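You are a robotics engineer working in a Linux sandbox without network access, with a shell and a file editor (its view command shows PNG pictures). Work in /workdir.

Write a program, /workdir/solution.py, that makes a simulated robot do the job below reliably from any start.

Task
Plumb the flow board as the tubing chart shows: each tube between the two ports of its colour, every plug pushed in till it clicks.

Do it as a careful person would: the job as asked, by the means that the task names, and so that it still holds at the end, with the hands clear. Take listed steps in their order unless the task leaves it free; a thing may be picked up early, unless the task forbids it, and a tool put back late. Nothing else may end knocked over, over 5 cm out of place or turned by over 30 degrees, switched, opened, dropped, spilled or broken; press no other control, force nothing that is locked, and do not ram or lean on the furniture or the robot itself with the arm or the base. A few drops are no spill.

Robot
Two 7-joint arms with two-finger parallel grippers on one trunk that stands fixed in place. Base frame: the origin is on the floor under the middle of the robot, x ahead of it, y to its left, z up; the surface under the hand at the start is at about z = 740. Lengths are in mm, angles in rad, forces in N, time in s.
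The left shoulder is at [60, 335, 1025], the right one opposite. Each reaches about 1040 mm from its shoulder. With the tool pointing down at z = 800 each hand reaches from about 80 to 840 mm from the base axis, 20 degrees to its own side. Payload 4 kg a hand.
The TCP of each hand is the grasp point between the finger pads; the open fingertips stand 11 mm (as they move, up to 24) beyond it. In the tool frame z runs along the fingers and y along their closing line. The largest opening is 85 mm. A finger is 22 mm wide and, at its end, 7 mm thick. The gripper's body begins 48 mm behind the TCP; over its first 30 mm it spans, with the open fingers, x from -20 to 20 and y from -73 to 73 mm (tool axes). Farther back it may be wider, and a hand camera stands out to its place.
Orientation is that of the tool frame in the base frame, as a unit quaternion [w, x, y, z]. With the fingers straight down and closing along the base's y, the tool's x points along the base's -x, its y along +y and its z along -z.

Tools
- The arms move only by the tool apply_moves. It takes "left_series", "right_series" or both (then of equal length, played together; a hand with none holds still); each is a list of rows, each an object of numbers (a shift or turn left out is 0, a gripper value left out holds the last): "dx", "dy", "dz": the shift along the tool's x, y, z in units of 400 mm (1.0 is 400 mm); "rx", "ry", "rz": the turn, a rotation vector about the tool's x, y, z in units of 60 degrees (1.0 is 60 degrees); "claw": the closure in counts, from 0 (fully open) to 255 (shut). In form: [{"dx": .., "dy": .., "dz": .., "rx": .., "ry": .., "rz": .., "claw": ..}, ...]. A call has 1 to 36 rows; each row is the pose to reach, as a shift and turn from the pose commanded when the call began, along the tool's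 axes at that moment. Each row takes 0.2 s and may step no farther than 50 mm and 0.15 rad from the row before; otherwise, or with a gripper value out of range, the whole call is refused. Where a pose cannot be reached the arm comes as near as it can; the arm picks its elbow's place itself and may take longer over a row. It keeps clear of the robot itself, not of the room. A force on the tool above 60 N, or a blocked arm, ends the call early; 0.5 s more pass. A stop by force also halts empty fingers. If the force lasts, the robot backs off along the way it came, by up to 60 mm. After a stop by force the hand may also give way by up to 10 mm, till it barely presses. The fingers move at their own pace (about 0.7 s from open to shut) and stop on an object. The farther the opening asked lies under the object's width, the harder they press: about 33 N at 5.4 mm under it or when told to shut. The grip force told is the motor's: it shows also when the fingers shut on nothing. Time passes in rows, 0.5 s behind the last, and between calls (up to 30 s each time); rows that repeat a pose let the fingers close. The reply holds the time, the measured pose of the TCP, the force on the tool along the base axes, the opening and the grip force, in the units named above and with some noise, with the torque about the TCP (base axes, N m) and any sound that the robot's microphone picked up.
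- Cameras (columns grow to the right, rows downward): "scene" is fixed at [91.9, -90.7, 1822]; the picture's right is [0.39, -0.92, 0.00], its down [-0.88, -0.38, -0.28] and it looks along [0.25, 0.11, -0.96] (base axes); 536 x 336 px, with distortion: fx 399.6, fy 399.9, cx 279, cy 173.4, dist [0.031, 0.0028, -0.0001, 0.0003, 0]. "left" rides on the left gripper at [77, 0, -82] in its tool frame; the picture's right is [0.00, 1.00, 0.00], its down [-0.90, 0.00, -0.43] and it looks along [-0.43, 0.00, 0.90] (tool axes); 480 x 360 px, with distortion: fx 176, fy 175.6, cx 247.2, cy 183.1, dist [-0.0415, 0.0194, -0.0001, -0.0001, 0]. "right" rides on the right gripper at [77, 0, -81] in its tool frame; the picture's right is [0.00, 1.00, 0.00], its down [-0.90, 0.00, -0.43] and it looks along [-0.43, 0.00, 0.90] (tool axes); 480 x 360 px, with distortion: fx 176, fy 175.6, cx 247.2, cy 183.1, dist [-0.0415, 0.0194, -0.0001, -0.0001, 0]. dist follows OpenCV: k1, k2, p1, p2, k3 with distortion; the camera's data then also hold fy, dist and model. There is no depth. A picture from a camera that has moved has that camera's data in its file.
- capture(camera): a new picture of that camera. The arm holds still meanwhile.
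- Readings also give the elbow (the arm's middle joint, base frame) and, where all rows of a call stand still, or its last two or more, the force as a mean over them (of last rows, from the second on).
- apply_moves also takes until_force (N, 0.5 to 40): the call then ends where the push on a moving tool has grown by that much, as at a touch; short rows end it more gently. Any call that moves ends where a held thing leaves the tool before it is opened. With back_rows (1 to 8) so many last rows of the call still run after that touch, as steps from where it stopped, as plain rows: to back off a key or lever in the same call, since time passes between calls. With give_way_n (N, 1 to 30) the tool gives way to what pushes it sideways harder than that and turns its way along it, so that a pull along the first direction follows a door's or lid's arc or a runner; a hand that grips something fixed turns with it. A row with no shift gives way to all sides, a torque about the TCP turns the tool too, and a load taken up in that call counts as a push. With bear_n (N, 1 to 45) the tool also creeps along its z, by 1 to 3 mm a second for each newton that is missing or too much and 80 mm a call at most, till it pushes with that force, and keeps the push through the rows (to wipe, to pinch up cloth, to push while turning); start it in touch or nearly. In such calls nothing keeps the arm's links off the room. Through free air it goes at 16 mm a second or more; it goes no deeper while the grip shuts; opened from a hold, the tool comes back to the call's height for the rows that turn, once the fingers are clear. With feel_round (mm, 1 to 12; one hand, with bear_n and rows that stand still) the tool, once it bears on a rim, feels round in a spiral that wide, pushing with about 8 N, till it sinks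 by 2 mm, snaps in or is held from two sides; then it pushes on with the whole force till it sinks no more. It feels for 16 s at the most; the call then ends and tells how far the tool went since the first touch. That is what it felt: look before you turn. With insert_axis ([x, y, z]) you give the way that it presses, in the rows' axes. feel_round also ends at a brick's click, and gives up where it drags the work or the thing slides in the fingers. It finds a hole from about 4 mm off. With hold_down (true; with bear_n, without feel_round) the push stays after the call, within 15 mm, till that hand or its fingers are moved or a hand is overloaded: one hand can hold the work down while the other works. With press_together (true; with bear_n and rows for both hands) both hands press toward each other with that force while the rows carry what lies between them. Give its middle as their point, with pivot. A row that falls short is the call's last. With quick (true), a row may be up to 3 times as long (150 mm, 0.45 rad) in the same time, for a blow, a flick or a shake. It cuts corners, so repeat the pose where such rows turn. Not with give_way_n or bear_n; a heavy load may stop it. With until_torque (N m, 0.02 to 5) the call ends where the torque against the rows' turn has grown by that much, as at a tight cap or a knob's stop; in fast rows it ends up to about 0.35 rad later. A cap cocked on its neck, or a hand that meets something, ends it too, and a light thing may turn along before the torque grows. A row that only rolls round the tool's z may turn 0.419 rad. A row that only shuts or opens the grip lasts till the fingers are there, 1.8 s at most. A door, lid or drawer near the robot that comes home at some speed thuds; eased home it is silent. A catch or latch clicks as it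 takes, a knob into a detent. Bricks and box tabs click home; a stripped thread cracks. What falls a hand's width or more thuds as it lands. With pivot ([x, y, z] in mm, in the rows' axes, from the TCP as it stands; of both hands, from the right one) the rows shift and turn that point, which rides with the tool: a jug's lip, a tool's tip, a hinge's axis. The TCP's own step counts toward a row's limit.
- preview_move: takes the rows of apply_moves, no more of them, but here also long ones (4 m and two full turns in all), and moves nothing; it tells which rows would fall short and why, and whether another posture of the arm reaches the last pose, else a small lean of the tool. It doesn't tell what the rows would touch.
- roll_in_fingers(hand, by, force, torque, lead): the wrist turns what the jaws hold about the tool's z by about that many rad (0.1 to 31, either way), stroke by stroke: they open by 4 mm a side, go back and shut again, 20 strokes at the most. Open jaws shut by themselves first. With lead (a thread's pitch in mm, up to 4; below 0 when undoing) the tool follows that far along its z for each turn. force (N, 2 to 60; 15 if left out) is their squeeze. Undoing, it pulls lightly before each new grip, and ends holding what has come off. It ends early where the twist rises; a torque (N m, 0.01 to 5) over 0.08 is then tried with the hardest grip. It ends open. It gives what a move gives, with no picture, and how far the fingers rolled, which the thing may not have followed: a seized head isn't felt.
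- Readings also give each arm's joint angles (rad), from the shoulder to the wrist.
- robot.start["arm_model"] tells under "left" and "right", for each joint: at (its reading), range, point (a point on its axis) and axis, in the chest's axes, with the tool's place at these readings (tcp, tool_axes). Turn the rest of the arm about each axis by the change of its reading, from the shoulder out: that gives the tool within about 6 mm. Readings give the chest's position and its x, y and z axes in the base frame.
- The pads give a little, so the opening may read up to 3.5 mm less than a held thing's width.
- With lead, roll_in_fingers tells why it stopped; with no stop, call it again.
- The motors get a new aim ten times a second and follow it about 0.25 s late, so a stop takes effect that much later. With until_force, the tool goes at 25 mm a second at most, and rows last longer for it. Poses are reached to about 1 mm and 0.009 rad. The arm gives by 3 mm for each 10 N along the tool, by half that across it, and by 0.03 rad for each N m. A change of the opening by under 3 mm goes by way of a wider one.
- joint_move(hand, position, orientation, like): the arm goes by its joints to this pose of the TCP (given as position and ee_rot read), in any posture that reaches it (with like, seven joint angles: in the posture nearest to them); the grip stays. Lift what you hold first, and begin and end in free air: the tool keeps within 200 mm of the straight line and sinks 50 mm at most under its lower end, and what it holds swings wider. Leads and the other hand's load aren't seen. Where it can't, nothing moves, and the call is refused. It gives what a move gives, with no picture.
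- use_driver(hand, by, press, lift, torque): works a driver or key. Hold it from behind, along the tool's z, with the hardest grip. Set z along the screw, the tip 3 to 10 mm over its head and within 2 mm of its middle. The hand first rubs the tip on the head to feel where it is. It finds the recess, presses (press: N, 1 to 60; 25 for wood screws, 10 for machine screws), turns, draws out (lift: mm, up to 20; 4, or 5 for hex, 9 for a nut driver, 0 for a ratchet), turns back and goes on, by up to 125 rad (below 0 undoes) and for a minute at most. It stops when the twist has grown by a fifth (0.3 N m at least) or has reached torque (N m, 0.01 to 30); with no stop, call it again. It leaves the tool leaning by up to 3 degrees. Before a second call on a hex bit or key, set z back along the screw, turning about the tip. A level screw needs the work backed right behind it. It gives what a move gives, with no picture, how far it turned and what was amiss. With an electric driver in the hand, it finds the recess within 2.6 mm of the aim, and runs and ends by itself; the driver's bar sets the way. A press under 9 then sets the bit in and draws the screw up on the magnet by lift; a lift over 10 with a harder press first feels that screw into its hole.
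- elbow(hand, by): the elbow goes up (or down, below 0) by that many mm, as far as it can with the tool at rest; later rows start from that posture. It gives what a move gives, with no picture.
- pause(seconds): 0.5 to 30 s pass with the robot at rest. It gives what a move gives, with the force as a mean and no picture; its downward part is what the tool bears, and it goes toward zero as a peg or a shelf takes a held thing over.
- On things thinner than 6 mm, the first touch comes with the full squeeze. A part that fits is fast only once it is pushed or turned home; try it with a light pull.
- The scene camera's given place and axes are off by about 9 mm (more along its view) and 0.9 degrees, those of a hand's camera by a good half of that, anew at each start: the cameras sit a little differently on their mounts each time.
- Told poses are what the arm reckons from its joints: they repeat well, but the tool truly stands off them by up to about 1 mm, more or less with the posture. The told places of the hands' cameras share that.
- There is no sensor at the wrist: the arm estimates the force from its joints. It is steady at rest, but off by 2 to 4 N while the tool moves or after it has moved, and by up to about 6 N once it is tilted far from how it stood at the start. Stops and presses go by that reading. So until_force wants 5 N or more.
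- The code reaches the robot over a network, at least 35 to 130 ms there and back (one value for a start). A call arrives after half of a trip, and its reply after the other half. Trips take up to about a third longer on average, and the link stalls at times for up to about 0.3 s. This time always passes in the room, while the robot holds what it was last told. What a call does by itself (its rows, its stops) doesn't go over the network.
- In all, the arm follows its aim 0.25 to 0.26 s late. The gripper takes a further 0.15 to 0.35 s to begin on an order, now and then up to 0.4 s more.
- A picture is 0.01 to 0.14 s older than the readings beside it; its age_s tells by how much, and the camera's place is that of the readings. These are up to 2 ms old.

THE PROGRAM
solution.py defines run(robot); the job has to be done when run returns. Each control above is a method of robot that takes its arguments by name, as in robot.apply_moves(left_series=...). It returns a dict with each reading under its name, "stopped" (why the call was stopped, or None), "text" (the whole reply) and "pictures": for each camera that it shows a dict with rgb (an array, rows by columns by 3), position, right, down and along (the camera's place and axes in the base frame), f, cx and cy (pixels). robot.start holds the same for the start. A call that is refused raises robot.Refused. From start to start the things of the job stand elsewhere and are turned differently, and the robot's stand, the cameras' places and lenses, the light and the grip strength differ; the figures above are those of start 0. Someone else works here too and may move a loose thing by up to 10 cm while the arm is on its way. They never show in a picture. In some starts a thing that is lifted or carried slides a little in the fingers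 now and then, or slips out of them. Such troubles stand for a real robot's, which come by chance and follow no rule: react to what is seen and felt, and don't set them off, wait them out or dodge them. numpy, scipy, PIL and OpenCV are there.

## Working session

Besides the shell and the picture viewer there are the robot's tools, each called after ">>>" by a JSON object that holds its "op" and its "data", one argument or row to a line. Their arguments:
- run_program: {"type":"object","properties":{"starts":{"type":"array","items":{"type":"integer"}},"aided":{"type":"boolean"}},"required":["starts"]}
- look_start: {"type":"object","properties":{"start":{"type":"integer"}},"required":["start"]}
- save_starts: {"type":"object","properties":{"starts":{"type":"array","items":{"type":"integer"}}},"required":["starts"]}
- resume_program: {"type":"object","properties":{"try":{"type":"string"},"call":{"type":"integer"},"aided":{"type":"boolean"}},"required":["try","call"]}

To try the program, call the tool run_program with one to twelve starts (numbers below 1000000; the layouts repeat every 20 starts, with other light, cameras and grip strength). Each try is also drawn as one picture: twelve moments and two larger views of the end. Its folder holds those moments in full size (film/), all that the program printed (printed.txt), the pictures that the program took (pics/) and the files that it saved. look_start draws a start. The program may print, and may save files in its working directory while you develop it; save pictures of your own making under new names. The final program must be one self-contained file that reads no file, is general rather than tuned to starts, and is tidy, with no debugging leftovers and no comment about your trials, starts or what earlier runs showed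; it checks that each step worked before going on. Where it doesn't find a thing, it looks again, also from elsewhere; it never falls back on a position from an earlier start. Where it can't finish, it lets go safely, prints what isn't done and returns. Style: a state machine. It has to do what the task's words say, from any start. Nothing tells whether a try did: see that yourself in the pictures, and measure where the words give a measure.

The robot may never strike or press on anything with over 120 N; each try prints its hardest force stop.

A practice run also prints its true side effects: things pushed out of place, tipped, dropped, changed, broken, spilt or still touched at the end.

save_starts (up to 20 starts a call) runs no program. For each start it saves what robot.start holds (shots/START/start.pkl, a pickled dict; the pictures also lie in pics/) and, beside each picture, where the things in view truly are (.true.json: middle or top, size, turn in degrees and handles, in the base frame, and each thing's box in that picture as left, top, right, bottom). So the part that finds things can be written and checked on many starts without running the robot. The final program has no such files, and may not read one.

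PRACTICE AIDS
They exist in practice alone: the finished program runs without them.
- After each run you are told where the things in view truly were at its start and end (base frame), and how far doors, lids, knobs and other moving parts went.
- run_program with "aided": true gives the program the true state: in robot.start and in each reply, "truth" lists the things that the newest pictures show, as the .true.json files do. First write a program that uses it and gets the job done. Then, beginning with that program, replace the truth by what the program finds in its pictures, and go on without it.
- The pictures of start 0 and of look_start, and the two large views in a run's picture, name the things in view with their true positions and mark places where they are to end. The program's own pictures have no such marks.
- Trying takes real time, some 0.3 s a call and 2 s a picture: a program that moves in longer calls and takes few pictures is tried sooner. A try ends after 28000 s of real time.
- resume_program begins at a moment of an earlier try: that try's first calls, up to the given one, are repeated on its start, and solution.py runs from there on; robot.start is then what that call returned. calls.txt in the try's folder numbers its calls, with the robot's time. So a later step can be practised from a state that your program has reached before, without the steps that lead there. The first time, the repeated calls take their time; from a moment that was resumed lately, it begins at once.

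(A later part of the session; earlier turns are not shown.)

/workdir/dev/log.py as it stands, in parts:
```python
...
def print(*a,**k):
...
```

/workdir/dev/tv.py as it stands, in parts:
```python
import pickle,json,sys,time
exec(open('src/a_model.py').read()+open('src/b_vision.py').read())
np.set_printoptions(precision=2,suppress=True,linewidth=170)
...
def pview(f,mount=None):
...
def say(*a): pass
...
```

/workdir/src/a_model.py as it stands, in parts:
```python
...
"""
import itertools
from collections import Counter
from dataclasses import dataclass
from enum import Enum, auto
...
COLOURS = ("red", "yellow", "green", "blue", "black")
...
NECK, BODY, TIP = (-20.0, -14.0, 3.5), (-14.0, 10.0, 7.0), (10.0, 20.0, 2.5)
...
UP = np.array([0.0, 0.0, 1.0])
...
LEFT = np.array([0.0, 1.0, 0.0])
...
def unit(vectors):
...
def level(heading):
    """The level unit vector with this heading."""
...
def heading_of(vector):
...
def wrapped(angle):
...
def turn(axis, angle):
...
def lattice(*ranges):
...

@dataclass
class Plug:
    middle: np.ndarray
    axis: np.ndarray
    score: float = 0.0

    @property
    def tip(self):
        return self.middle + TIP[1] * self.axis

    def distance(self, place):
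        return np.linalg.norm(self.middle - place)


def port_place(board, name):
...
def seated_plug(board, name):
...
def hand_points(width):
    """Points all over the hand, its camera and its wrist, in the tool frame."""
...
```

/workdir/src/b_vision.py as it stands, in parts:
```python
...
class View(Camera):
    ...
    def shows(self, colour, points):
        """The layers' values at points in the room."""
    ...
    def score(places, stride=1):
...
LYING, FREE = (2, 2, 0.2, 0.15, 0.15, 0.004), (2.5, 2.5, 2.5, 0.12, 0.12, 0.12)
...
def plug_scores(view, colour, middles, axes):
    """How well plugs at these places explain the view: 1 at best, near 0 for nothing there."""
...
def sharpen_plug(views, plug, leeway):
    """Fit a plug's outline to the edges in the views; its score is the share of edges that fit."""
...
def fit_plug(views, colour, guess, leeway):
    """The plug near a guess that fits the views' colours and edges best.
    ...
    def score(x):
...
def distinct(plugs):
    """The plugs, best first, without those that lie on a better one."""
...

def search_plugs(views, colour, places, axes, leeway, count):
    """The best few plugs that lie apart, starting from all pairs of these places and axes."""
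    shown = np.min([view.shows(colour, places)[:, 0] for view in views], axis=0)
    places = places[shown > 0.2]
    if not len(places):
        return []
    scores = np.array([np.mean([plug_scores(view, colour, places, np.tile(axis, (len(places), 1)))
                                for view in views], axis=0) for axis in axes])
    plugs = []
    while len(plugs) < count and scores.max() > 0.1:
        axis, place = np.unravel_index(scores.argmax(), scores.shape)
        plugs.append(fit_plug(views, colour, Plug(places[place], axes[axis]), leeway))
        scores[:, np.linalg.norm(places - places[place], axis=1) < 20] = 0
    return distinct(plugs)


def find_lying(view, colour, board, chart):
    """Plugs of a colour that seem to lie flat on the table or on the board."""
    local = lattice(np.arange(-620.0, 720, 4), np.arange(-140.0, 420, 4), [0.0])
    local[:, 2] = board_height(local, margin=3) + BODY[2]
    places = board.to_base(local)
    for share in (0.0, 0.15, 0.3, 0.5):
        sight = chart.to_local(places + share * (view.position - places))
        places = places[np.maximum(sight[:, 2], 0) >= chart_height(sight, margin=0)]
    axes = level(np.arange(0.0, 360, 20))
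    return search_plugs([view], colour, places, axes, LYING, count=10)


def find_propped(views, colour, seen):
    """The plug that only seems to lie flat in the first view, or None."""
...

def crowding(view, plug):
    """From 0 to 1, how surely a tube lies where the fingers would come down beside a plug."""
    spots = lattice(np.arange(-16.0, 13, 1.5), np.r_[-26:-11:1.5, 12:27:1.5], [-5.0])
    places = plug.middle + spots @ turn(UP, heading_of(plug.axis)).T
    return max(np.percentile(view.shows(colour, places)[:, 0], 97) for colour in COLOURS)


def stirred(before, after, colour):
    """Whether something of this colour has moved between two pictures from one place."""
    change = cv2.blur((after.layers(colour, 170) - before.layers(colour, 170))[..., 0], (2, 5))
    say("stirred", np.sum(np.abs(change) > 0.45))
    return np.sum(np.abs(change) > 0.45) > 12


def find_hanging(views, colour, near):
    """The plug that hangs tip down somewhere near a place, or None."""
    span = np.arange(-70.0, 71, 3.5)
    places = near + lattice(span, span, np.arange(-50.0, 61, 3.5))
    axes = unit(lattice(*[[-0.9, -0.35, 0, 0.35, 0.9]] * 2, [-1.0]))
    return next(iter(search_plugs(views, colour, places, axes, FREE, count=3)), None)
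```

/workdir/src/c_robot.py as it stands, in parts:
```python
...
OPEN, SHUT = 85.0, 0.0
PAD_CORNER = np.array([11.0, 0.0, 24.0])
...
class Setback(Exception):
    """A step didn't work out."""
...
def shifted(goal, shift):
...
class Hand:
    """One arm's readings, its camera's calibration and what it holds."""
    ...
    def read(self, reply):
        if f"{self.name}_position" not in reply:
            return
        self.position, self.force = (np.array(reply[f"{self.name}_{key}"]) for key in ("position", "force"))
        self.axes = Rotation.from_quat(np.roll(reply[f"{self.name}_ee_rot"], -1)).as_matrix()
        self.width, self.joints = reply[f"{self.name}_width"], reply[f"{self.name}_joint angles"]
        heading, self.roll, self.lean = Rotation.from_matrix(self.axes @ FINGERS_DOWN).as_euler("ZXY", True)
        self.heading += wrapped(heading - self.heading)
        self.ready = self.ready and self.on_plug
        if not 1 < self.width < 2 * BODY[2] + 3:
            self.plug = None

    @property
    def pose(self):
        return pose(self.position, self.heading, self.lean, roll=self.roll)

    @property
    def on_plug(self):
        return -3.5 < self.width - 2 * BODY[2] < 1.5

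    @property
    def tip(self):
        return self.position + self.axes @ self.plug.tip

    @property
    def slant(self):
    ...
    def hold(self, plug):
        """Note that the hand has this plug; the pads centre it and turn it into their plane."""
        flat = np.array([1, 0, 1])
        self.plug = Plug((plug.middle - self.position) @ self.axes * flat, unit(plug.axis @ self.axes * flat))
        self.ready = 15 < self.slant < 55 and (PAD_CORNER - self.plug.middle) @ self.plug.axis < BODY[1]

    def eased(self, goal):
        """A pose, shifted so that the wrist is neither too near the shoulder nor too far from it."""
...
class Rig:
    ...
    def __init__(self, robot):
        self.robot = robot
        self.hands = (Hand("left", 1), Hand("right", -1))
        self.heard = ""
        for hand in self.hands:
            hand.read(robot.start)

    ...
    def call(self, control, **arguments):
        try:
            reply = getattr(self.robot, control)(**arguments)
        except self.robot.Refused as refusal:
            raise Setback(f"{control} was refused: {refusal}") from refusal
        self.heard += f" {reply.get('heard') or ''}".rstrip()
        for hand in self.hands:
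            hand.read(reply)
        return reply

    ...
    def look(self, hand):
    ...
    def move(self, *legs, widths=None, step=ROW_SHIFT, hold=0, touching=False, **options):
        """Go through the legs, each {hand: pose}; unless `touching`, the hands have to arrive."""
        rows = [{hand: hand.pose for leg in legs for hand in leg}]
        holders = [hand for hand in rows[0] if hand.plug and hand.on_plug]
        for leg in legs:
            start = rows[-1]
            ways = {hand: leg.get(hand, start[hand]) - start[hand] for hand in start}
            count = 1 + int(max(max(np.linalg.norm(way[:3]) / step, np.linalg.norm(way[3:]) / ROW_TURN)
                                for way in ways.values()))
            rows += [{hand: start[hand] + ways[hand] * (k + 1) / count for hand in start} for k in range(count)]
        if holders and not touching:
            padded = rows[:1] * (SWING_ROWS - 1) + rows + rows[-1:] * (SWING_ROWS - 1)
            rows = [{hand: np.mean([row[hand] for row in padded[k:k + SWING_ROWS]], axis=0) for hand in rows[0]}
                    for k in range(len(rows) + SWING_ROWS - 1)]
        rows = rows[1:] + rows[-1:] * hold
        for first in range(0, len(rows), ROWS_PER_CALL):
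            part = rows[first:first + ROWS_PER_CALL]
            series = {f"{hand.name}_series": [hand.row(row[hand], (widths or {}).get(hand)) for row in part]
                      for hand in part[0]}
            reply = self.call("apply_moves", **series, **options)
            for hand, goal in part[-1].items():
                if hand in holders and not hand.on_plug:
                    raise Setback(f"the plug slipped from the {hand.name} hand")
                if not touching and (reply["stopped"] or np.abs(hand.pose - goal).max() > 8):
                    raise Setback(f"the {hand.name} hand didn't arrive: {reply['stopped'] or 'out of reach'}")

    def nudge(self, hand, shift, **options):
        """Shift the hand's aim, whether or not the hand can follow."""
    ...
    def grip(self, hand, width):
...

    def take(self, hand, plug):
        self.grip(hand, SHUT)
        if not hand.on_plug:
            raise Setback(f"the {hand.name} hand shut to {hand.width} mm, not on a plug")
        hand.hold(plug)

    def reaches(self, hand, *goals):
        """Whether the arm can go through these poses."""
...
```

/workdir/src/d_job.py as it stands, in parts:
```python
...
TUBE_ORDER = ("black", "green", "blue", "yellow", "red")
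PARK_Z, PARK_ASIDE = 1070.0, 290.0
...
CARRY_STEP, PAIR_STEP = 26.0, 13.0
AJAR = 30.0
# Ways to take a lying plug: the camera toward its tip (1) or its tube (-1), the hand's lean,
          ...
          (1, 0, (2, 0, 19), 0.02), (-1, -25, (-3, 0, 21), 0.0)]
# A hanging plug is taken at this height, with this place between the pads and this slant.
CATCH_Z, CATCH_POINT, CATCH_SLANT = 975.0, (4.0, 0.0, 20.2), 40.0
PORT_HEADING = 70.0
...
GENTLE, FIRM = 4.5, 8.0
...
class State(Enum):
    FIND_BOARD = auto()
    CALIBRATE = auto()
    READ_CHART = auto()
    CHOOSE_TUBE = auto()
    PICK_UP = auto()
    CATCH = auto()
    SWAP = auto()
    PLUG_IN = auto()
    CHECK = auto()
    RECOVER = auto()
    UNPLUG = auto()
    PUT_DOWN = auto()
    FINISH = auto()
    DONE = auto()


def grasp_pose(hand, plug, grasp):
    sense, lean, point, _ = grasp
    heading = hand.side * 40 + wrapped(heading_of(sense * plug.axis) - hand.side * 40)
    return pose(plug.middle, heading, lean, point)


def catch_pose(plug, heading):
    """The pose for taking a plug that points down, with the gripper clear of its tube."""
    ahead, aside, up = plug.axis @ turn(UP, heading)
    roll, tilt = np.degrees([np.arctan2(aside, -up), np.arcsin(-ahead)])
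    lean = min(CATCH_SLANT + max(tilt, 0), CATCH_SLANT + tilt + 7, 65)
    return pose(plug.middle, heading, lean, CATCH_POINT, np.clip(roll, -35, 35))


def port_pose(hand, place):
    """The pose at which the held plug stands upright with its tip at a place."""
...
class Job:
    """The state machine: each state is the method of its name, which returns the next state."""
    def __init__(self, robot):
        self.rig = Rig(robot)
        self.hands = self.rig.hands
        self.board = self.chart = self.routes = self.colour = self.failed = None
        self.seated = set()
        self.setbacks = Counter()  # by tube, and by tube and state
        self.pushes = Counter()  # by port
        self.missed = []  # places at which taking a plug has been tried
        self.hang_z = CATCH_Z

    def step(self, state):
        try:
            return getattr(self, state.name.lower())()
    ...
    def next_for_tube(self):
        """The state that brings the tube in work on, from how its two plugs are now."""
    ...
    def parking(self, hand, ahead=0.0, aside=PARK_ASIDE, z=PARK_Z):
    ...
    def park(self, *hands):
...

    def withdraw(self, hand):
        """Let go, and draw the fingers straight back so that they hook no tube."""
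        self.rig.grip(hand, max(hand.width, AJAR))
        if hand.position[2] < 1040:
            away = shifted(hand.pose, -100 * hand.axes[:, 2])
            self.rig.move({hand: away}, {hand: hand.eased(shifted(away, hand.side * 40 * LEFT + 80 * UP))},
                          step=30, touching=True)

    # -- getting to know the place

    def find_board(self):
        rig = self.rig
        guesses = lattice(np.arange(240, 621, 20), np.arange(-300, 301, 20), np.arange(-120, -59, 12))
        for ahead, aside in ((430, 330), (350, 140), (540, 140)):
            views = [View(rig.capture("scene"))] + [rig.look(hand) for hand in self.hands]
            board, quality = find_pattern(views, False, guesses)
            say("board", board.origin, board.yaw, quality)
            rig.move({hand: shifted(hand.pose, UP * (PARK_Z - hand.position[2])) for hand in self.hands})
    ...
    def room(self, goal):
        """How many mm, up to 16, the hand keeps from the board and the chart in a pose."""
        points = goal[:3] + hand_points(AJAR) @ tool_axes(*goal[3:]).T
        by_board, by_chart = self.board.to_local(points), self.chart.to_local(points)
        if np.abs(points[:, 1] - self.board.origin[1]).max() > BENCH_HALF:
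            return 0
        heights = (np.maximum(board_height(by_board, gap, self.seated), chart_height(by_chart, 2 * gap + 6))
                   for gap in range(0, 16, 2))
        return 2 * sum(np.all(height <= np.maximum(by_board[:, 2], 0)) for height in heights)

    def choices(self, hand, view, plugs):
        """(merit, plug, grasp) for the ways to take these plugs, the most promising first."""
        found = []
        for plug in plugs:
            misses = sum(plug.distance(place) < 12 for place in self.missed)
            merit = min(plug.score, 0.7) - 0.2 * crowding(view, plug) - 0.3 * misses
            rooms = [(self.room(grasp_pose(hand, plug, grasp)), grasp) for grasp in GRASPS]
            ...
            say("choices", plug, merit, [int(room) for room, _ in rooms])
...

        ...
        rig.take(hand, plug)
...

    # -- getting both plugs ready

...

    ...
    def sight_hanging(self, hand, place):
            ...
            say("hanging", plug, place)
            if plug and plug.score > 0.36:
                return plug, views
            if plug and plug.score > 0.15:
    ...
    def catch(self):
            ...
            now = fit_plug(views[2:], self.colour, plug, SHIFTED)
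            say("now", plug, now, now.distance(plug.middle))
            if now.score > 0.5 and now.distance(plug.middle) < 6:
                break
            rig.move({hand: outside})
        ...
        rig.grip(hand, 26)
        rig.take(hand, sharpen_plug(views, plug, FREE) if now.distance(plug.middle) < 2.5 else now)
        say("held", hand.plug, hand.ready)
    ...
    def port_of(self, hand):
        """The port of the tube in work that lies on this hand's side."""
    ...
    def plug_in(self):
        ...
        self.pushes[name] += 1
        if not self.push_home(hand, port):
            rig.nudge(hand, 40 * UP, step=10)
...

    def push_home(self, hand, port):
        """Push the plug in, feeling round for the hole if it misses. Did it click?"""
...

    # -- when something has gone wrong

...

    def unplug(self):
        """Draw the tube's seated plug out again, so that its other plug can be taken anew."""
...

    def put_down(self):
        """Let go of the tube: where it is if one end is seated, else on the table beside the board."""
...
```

```bash
cd /workdir && cat > dev/ed.py <<'E'
A,B,C,D=('/workdir/src/%s.py'%n for n in('a_model','b_vision','c_robot','d_job'))
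def sub(f,a,b):
    s=open(f).read(); assert s.count(a)==1,(f,a,s.count(a)); open(f,'w').write(s.replace(a,b))
def between(f,a,b,new):
    s=open(f).read(); assert s.count(a)==1,(a,s.count(a)); i=s.index(a); j=s.index(b,i+1) if b else len(s); open(f,'w').write(s[:i]+new+s[j:])
E
python - <<'E'
exec(open('dev/ed.py').read())
# vision
between(B,'def search_plugs(','def find_lying(','''def search_plugs(views, colour, places, axes, leeway, count):
    """The best few plugs that lie apart, starting from all pairs of these places and axes."""
    shown = np.min([view.shows(colour, places)[:, 0] for view in views], axis=0)
    places = places[shown > 0.2]
    if not len(places):
        return []
    scores = np.array([np.mean([plug_scores(view, colour, places, np.tile(axis, (len(places), 1)))
                                for view in views], axis=0) for axis in axes])
    plugs = []
    for _ in range(count):
        if scores.max() < 0.1:
            break
        axis, place = np.unravel_index(scores.argmax(), scores.shape)
        senses = (1, -1) if abs(axes[axis, 2]) < 0.6 else (1,)
        plugs += [fit_plug(views, colour, Plug(places[place], sense * axes[axis]), leeway) for sense in senses]
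        scores[:, np.linalg.norm(places - places[place], axis=1) < 20] = 0
    return distinct(plugs)


''')
between(B,'def crowding(','def stirred(','''def crowding(view, plug, along):
    """From 0 to 1, how much of the tubes lies where the fingers would come down beside a plug."""
    spots = lattice(along + np.arange(-14.0, 13, 1.5), np.r_[-22:-11:1.5, 11.5:23:1.5], [-3.0])
    places = plug.middle + spots @ turn(UP, heading_of(plug.axis)).T
    return max(np.percentile(view.shows(colour, places)[:, 0], (80, 97)).mean() for colour in COLOURS)


''')
between(B,'def find_hanging(',None,'''def find_hanging(views, colour, near):
    """The plug that hangs tip down somewhere near a place, or None."""
    places = near + lattice(np.arange(-80.0, 81, 3.5), np.arange(-130.0, 131, 3.5), np.arange(-55.0, 66, 4))
    places = places[np.linalg.norm(places - views[-1].position, axis=1) > 110]
    axes = unit(lattice(*[[-0.9, -0.35, 0, 0.35, 0.9]] * 2, [-1.0]))
    return next(iter(search_plugs(views, colour, places, axes, FREE, count=4)), None)


def shows_plug(view, colour, plug):
    return plug_scores(view, colour, plug.middle[None], plug.axis[None])[0] > 0.2
''')
# robot
sub(C,'''        if not 1 < self.width < 2 * BODY[2] + 3:
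''','''        if not (self.on_plug or self.on_tube):
''')
sub(C,'''    @property
    def tip(self):''','''    @property
    def on_tube(self):
        return 1 < self.width <= 2 * BODY[2] - 3.5

    @property
    def tip(self):''')
sub(C,'''        self.ready = 15 < self.slant < 55 and (PAD_CORNER - self.plug.middle) @ self.plug.axis < BODY[1]
''','''        pads_end = (PAD_CORNER - self.plug.middle) @ self.plug.axis
        self.ready = self.on_plug and 15 < self.slant < 55 and 2 < pads_end < BODY[1]
''')
sub(C,'self.heard = ""\n','self.heard = Counter()\n')
sub(C,'''self.heard += f" {reply.get('heard') or ''}".rstrip()''','''self.heard.update(re.findall(r"\\w+", str(reply.get("heard"))))''')
sub(A,'import itertools\n','import itertools\nimport re\n')
sub(C,'holders = [hand for hand in rows[0] if hand.plug and hand.on_plug]','holders = {hand: hand.width for hand in rows[0] if hand.plug}')
sub(C,'if hand in holders and not hand.on_plug:','if hand in holders and (not hand.plug or hand.width < holders[hand] - 3):')
sub(C,'''    def take(self, hand, plug):
        self.grip(hand, SHUT)
        if not hand.on_plug:''','''    def take(self, hand, plug, by_tube=False):
        self.grip(hand, SHUT)
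        if not (hand.on_plug or by_tube and hand.on_tube):''')
# job
between(D,'AJAR = 30.0','# A hanging plug is taken','''AJAR, NARROW = 30.0, 23.0
# Ways to take a lying plug: the camera toward its tip (1) or its tube (-1), the hand's lean,
# the plug's place between the pads, and a bonus. The first way leaves the plug ready.
WAYS = [(1, -48, (-1.5, 0, 25), 0.3), (-1, 0, (-2, 0, 19), 0.06), (-1, 25, (0.5, 0, 22), 0.04),
        (1, 0, (2, 0, 19), 0.02), (-1, -25, (-3, 0, 21), 0.0)]
# Where room is short, the fingers go nearer to the tip, nearer to the neck or on the tube, at a cost.
SHIFTS = {0: 0.0, 9: 0.35, -9: 0.5, -30: 0.6}
''')
sub(D,'''    UNPLUG = auto()
''','''    UNPLUG = auto()
    PRESS_AGAIN = auto()
''')
between(D,'def grasp_pose(','def catch_pose(','''@dataclass
class Grasp:
    plug: Plug
    way: tuple
    shift: float
    merit: float = 0.0

    def pose(self, hand, above=0.0):
        sense, lean, point, _ = self.way
        heading = hand.side * 40 + wrapped(heading_of(sense * self.plug.axis) - hand.side * 40)
        return pose(self.plug.middle + self.shift * self.plug.axis + above * UP, heading, lean, point)


''')
between(D,'    def withdraw(','    # -- getting to know','''    def withdraw(self, hand):
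        """Let go, and draw the fingers straight back so that they hook no tube."""
        self.rig.grip(hand, max(hand.width, AJAR))
        if hand.position[2] < 1040:
            away = shifted(hand.pose, -100 * hand.axes[:, 2])
            self.rig.move({hand: away}, {hand: hand.eased(shifted(away, hand.side * 40 * LEFT + 80 * UP))},
                          step=30, touching=True)

    def overviews(self):
        """Both hands' views of the table, from one pair of places after the other."""
        self.park(*self.hands)
        for ahead, aside, heading in ((0, PARK_ASIDE, 0), (-20, 110, 60), (0, 430, 30), (90, 200, 0)):
            lookouts = {hand: pose(self.parking(hand, ahead, aside), hand.side * heading) for hand in self.hands}
            self.rig.move(lookouts, widths=dict.fromkeys(self.hands, OPEN), hold=2)
            yield {hand: self.rig.look(hand) for hand in self.hands}

''')
sub(D,'hand_points(AJAR)','hand_points(NARROW)')
between(D,'    def choices(','    # -- getting both plugs ready','''    def grasps(self, hand, view, plugs):
        """The grasps on these plugs that have room, the most promising first."""
        found = []
        for plug, (shift, cost) in itertools.product(plugs, SHIFTS.items()):
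            misses = sum(plug.distance(place) < 12 for place in self.missed)
            merit = min(plug.score, 0.7) - cost - 0.5 * crowding(view, plug, shift) - 0.3 * misses
            for way in WAYS:
                grasp = Grasp(plug, way, shift)
                if room := self.room(grasp.pose(hand)):
                    grasp.merit = merit - 0.6 / room + way[3] * (-0.2 if misses % 2 else 0.2 if shift else 1)
                    found.append(grasp)
        say("choices", [(p.middle.round(), p.score.round(2)) for p in plugs], [(g.plug.middle.round(), g.way[:2], g.shift, round(g.merit, 2)) for g in sorted(found, key=lambda grasp: -grasp.merit)[:1]])
        return sorted(found, key=lambda grasp: -grasp.merit)

    def sighted_plugs(self):
        """Places where a plug of the tube in work seems to lie, each with the hand for it."""
        for views in self.overviews():
            sighted = []
            for view in views.values():
                for plug in find_lying(view, self.colour, self.board, self.chart)[:4]:
                    hand = self.hands[int(plug.middle[1] < self.board.origin[1])]
                    if plug.score > 0.15:
                        sighted += [(grasp.merit + plug.score, hand, plug.middle)
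                                    for grasp in self.grasps(hand, view, [plug])[:1]]
            for _, hand, place in sorted(sighted, key=lambda entry: -entry[0])[:2]:
                yield hand, place

    def look_closely(self, hand, place):
        """Go above the best plug near a place; the grasp on it as two near views show it, or None."""
        rig = self.rig
        rig.move({hand: hand.eased(pose(place + 170 * UP, hand.side * 70))}, widths={hand: 60}, hold=1)
        views = [rig.look(hand)]
        plugs = [plug for plug in find_lying(views[0], self.colour, hand.board, self.chart)
                 if plug.distance(place) < 150]
        plugs = [plug for plug in plugs[:3] if plug.score > max(0.25, 0.6 * plugs[0].score)]
        for grasp in self.grasps(hand, views[0], plugs):
            if rig.reaches(hand, grasp.pose(hand, 55), grasp.pose(hand)):
                break
        else:
            return None
        rig.move({hand: grasp.pose(hand, 55)}, hold=1)
        views.append(rig.look(hand))
        flat = fit_plug(views, self.colour, grasp.plug, LYING)
        propped = find_propped(views, self.colour, grasp.plug)
        say("fit", flat, grasp.way[:2], grasp.shift)
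        say("propped", propped)
        grasp.plug = propped if propped and propped.score > flat.score + 0.17 else flat
        grasp.plug.middle[2] = max(grasp.plug.middle[2], hand.board.origin[2] + BODY[2])
        return grasp if grasp.plug.score > 0.38 and self.room(grasp.pose(hand)) else None

    def pick_up(self):
        rig = self.rig
        for hand, place in self.sighted_plugs():
            if grasp := self.look_closely(hand, place):
                break
            self.missed.append(place)
            self.park(hand)
        else:
            raise Setback("no plug of this tube can be got at")
        plug, goal = grasp.plug, grasp.pose(hand)
        self.missed.append(plug.middle)
        goal[3] = hand.heading + wrapped(goal[3] - hand.heading)
        rig.move({hand: shifted(goal, 30 * UP)}, widths={hand: NARROW}, hold=3)
        rig.move({hand: goal}, touching=True, until_force=10)
        rig.take(hand, plug, by_tube=grasp.shift < NECK[0])
        say("held", hand.plug, hand.ready)
        high = pose(plug.middle + 340 * UP - 50 * plug.axis, np.clip(hand.heading, -130, 130))
        rig.move({hand: shifted(hand.pose, 60 * UP)}, {hand: hand.eased(high)}, step=CARRY_STEP)
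        say(rig.look(hand).focal)
        return self.next_for_tube()

''')
sub(D,'''            if plug and plug.score > 0.36:
                return plug, views''','''            if plug and plug.score > 0.4 and plug.distance(place) < 60:
                return plug, views''')
sub(D,'''            say("now", plug, now, now.distance(plug.middle))
            if now.score > 0.5 and now.distance(plug.middle) < 6:
                break''','''            across = np.linalg.norm(np.cross(now.middle - plug.middle, unit(plug.middle - views[2].position)))
            say("now", plug, now, across, now.distance(plug.middle))
            if now.score > 0.45 and across < 3 and now.distance(plug.middle) < 9:
                break''')
sub(D,'rig.take(hand, sharpen_plug(views, plug, FREE) if now.distance(plug.middle) < 2.5 else now)','rig.take(hand, sharpen_plug(views, plug, FREE))')
sub(D,'if not self.push_home(hand, port):','if not self.push_home(hand, port, 5 if self.pushes[name] % 2 else 9):')
between(D,'    def push_home(','    # -- when something has gone wrong','''    def push_home(self, hand, port, search):
        """Push the plug in; if it misses, feel round for the hole as far as `search`. Did it click?"""
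        rig, snaps = self.rig, self.rig.heard["snap"]
        above = {hand: port_pose(hand, port + 3 * UP)}
        for _ in range(2):
            rig.move(above, step=5, hold=1, touching=True, until_force=12)
        say("above", hand.tip - port)
        self.press(hand, port, GENTLE, snaps)
        if rig.heard["snap"] == snaps:
            say(rig.look(hand).focal)
            rig.move({hand: port_pose(hand, port + (max(hand.tip[2] - port[2], 0) + 3) * UP)}, touching=True)
            rig.nudge(hand, 0 * UP, hold=3, bear_n=12, feel_round=search, insert_axis=hand.plug.axis.tolist())
            say("felt", hand.tip - port)
            self.press(hand, port, FIRM, snaps)
        return rig.heard["snap"] > snaps

    def press(self, hand, port, limit, snaps):
        """Push down till one more click is heard or the plug doesn't yield, firmly once its tip is in."""
        rig, aim = self.rig, hand.position[2]
        while rig.heard["snap"] == snaps and port[2] - hand.tip[2] < 18:
            if hand.position[2] - aim > (FIRM if port[2] - hand.tip[2] > 2.5 else limit):
                break
            rig.nudge(hand, -3.5 * UP, step=2)
            aim -= 3.5
            say("press", hand.tip - port, hand.position[2] - aim, hand.force)
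        say("pushed", hand.tip - port, rig.heard["snap"] - snaps)
        rig.nudge(hand, max(hand.position[2] - aim - 1, 0) * UP)

    @property
    def unlatched(self):
        """How many of the plugs that count as seated have been heard to pop."""
        return len(self.seated) - self.rig.heard["snap"] + self.rig.heard["pop"]

    def check(self):
        """See that every plug still stands in its port."""
        unseen = {name: colour for colour, names in self.routes.items() for name in self.seated.intersection(names)}
        for views in self.overviews():
            for hand, view in views.items():
                unseen = {name: colour for name, colour in unseen.items()
                          if not shows_plug(view, colour, seated_plug(hand.board, name))}
            if not unseen:
                return State.PRESS_AGAIN if self.unlatched > 0 and not self.pressed_again else State.FINISH
        print(f"check: no plug is to be seen in {', '.join(unseen)}")
        self.seated -= set(unseen)
        self.setbacks.update(dict.fromkeys(unseen.values(), 3))
        return State.CHOOSE_TUBE

''')
between(D,'    def unplug(','    def put_down(','''    def take_seated(self, hand):
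        rig, plug = self.rig, seated_plug(hand.board, self.port_of(hand))
        heading = hand.side * (PORT_HEADING + (0, 25, -25)[self.setbacks[self.colour, State.UNPLUG] % 3])
        goal = catch_pose(plug, heading)
        outside = shifted(goal, 30 * level(heading) + 20 * UP)
        rig.move({hand: shifted(outside, 40 * level(heading) + 160 * UP)}, {hand: outside}, widths={hand: AJAR})
        for _ in range(2):
            rig.move({hand: goal}, step=5, touching=True, until_force=12)
        say(rig.look(hand).focal)
        rig.take(hand, plug)

    def unplug(self):
        """Draw the tube's seated plug out again, so that its other plug can be taken anew."""
        rig = self.rig
        hand = next(hand for hand in self.hands if self.port_of(hand) in self.seated)
        other, port = rig.other(hand), port_place(self.board, self.port_of(hand))
        if other.plug:
            rig.move({other: port_pose(other, port + 80 * UP + other.side * 160 * LEFT)}, step=PAIR_STEP)
        self.take_seated(hand)
        self.seated.remove(self.port_of(hand))
        rig.nudge(hand, 20 * UP, step=4)
        rig.move({holder: shifted(holder.pose, 130 * UP) for holder in self.hands if holder.plug}, step=PAIR_STEP)
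        say(rig.look(hand).focal)
        return self.next_for_tube()

    def press_again(self):
        """A plug has popped but still stands in its port: push on one after the other till it clicks."""
        self.pressed_again = True
        for self.colour, hand in itertools.product(reversed(TUBE_ORDER), self.hands):
            if self.unlatched > 0 and self.port_of(hand) in self.seated:
                with contextlib.suppress(Setback):
                    self.take_seated(hand)
                    self.press(hand, port_place(hand.board, self.port_of(hand)), FIRM, self.rig.heard["snap"])
                self.withdraw(hand)
                self.park(hand)
        return State.CHECK

''')
sub(A,'import itertools\n','import contextlib\nimport itertools\n')
sub(D,'''        self.hang_z = CATCH_Z

''','''        self.hang_z = CATCH_Z
        self.pressed_again = False

''')
E
python mk.py dev "sum(v for k,v in job.setbacks.items() if not isinstance(k,tuple))>=7" && cat > /tmp/t.py <<'E'
exec(open('dev/tv.py').read()); exec(open('src/c_robot.py').read()+open('src/d_job.py').read())
j=Job.__new__(Job); h=Hand('right',-1); j.seated=set(); j.missed=[]
for f in ('020_start14/c239_right','020_start0/c255_right','020_start8/c222_right','020_start8/c220_right','020_start16/c038_left'):
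    f=glob.glob('runs/'+f[:-6]+'*')[0] if not glob.glob('runs/'+f+'.pkl') else 'runs/'+f+'.pkl'
    v=pview(f); j.board,j.chart=v.board,v.chart; t=time.time()
    P=find_lying(v,v.d['colour'],v.board,v.chart); t1=time.time(); G=j.grasps(h,v,P[:2])
    print(f,'%.1f %.1f'%(t1-t,time.time()-t1),[(p.middle.round().tolist(),p.axis.round(1).tolist(),float(p.score.round(2))) for p in P[:3]])
    print('  ',[(g.plug.middle[1].round().item(),g.way[:2],g.shift,round(float(g.merit),2)) for g in G[:4]])
E
python /tmp/t.py
```

```text
runs/020_start14/c239_right.pkl 1.0 0.4 [([525.0, -277.0, 746.0], [0.3, 1.0, -0.0], 0.87), ([471.0, -221.0, 747.0], [0.6, 0.8, -0.0], 0.65), ([497.0, -351.0, 747.0], [0.6, 0.8, 0.0], 0.09)]
   [(-277.0, (1, -48), -30, 0.12), (-277.0, (1, -48), -9, 0.06), (-277.0, (-1, 25), -30, 0.06), (-277.0, (-1, 0), -30, 0.05)]
runs/020_start0/c255_right.pkl 1.7 0.4 [([363.0, -219.0, 747.0], [-1.0, -0.3, -0.0], 0.84), ([363.0, -191.0, 747.0], [-0.9, 0.5, -0.0], 0.73), ([380.0, -206.0, 747.0], [-0.8, 0.6, -0.0], 0.25)]
   [(-191.0, (1, -48), 0, 0.58), (-191.0, (-1, 0), 0, 0.34), (-191.0, (-1, 25), 0, 0.32), (-219.0, (-1, 0), 0, 0.31)]
runs/020_start8/c222_right.pkl 0.2 0.2 [([462.0, -73.0, 747.0], [-0.3, 1.0, -0.0], 0.81)]
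   [(-73.0, (1, -48), 0, 0.83), (-73.0, (-1, 0), 0, 0.68), (-73.0, (-1, 25), 0, 0.66), (-73.0, (1, 0), 0, 0.64)]
runs/020_start8/c220_right.pkl 0.3 0.2 [([461.0, -73.0, 747.0], [-0.3, 1.0, -0.0], 0.93)]
   [(-73.0, (1, -48), 0, 0.82), (-73.0, (-1, 0), 0, 0.67), (-73.0, (-1, 25), 0, 0.65), (-73.0, (1, 0), 0, 0.63)]
runs/020_start16/c038_left.pkl 1.7 0.4 [([387.0, 175.0, 747.0], [-0.8, 0.5, -0.0], 0.85), ([350.0, 120.0, 747.0], [-0.8, 0.5, -0.0], 0.82), ([407.0, -184.0, 764.0], [-1.0, -0.2, 0.0], 0.36)]
   [(175.0, (1, -48), 0, 0.96), (120.0, (1, -48), 0, 0.96), (175.0, (-1, 0), 0, 0.72), (120.0, (-1, 0), 0, 0.72)]
```

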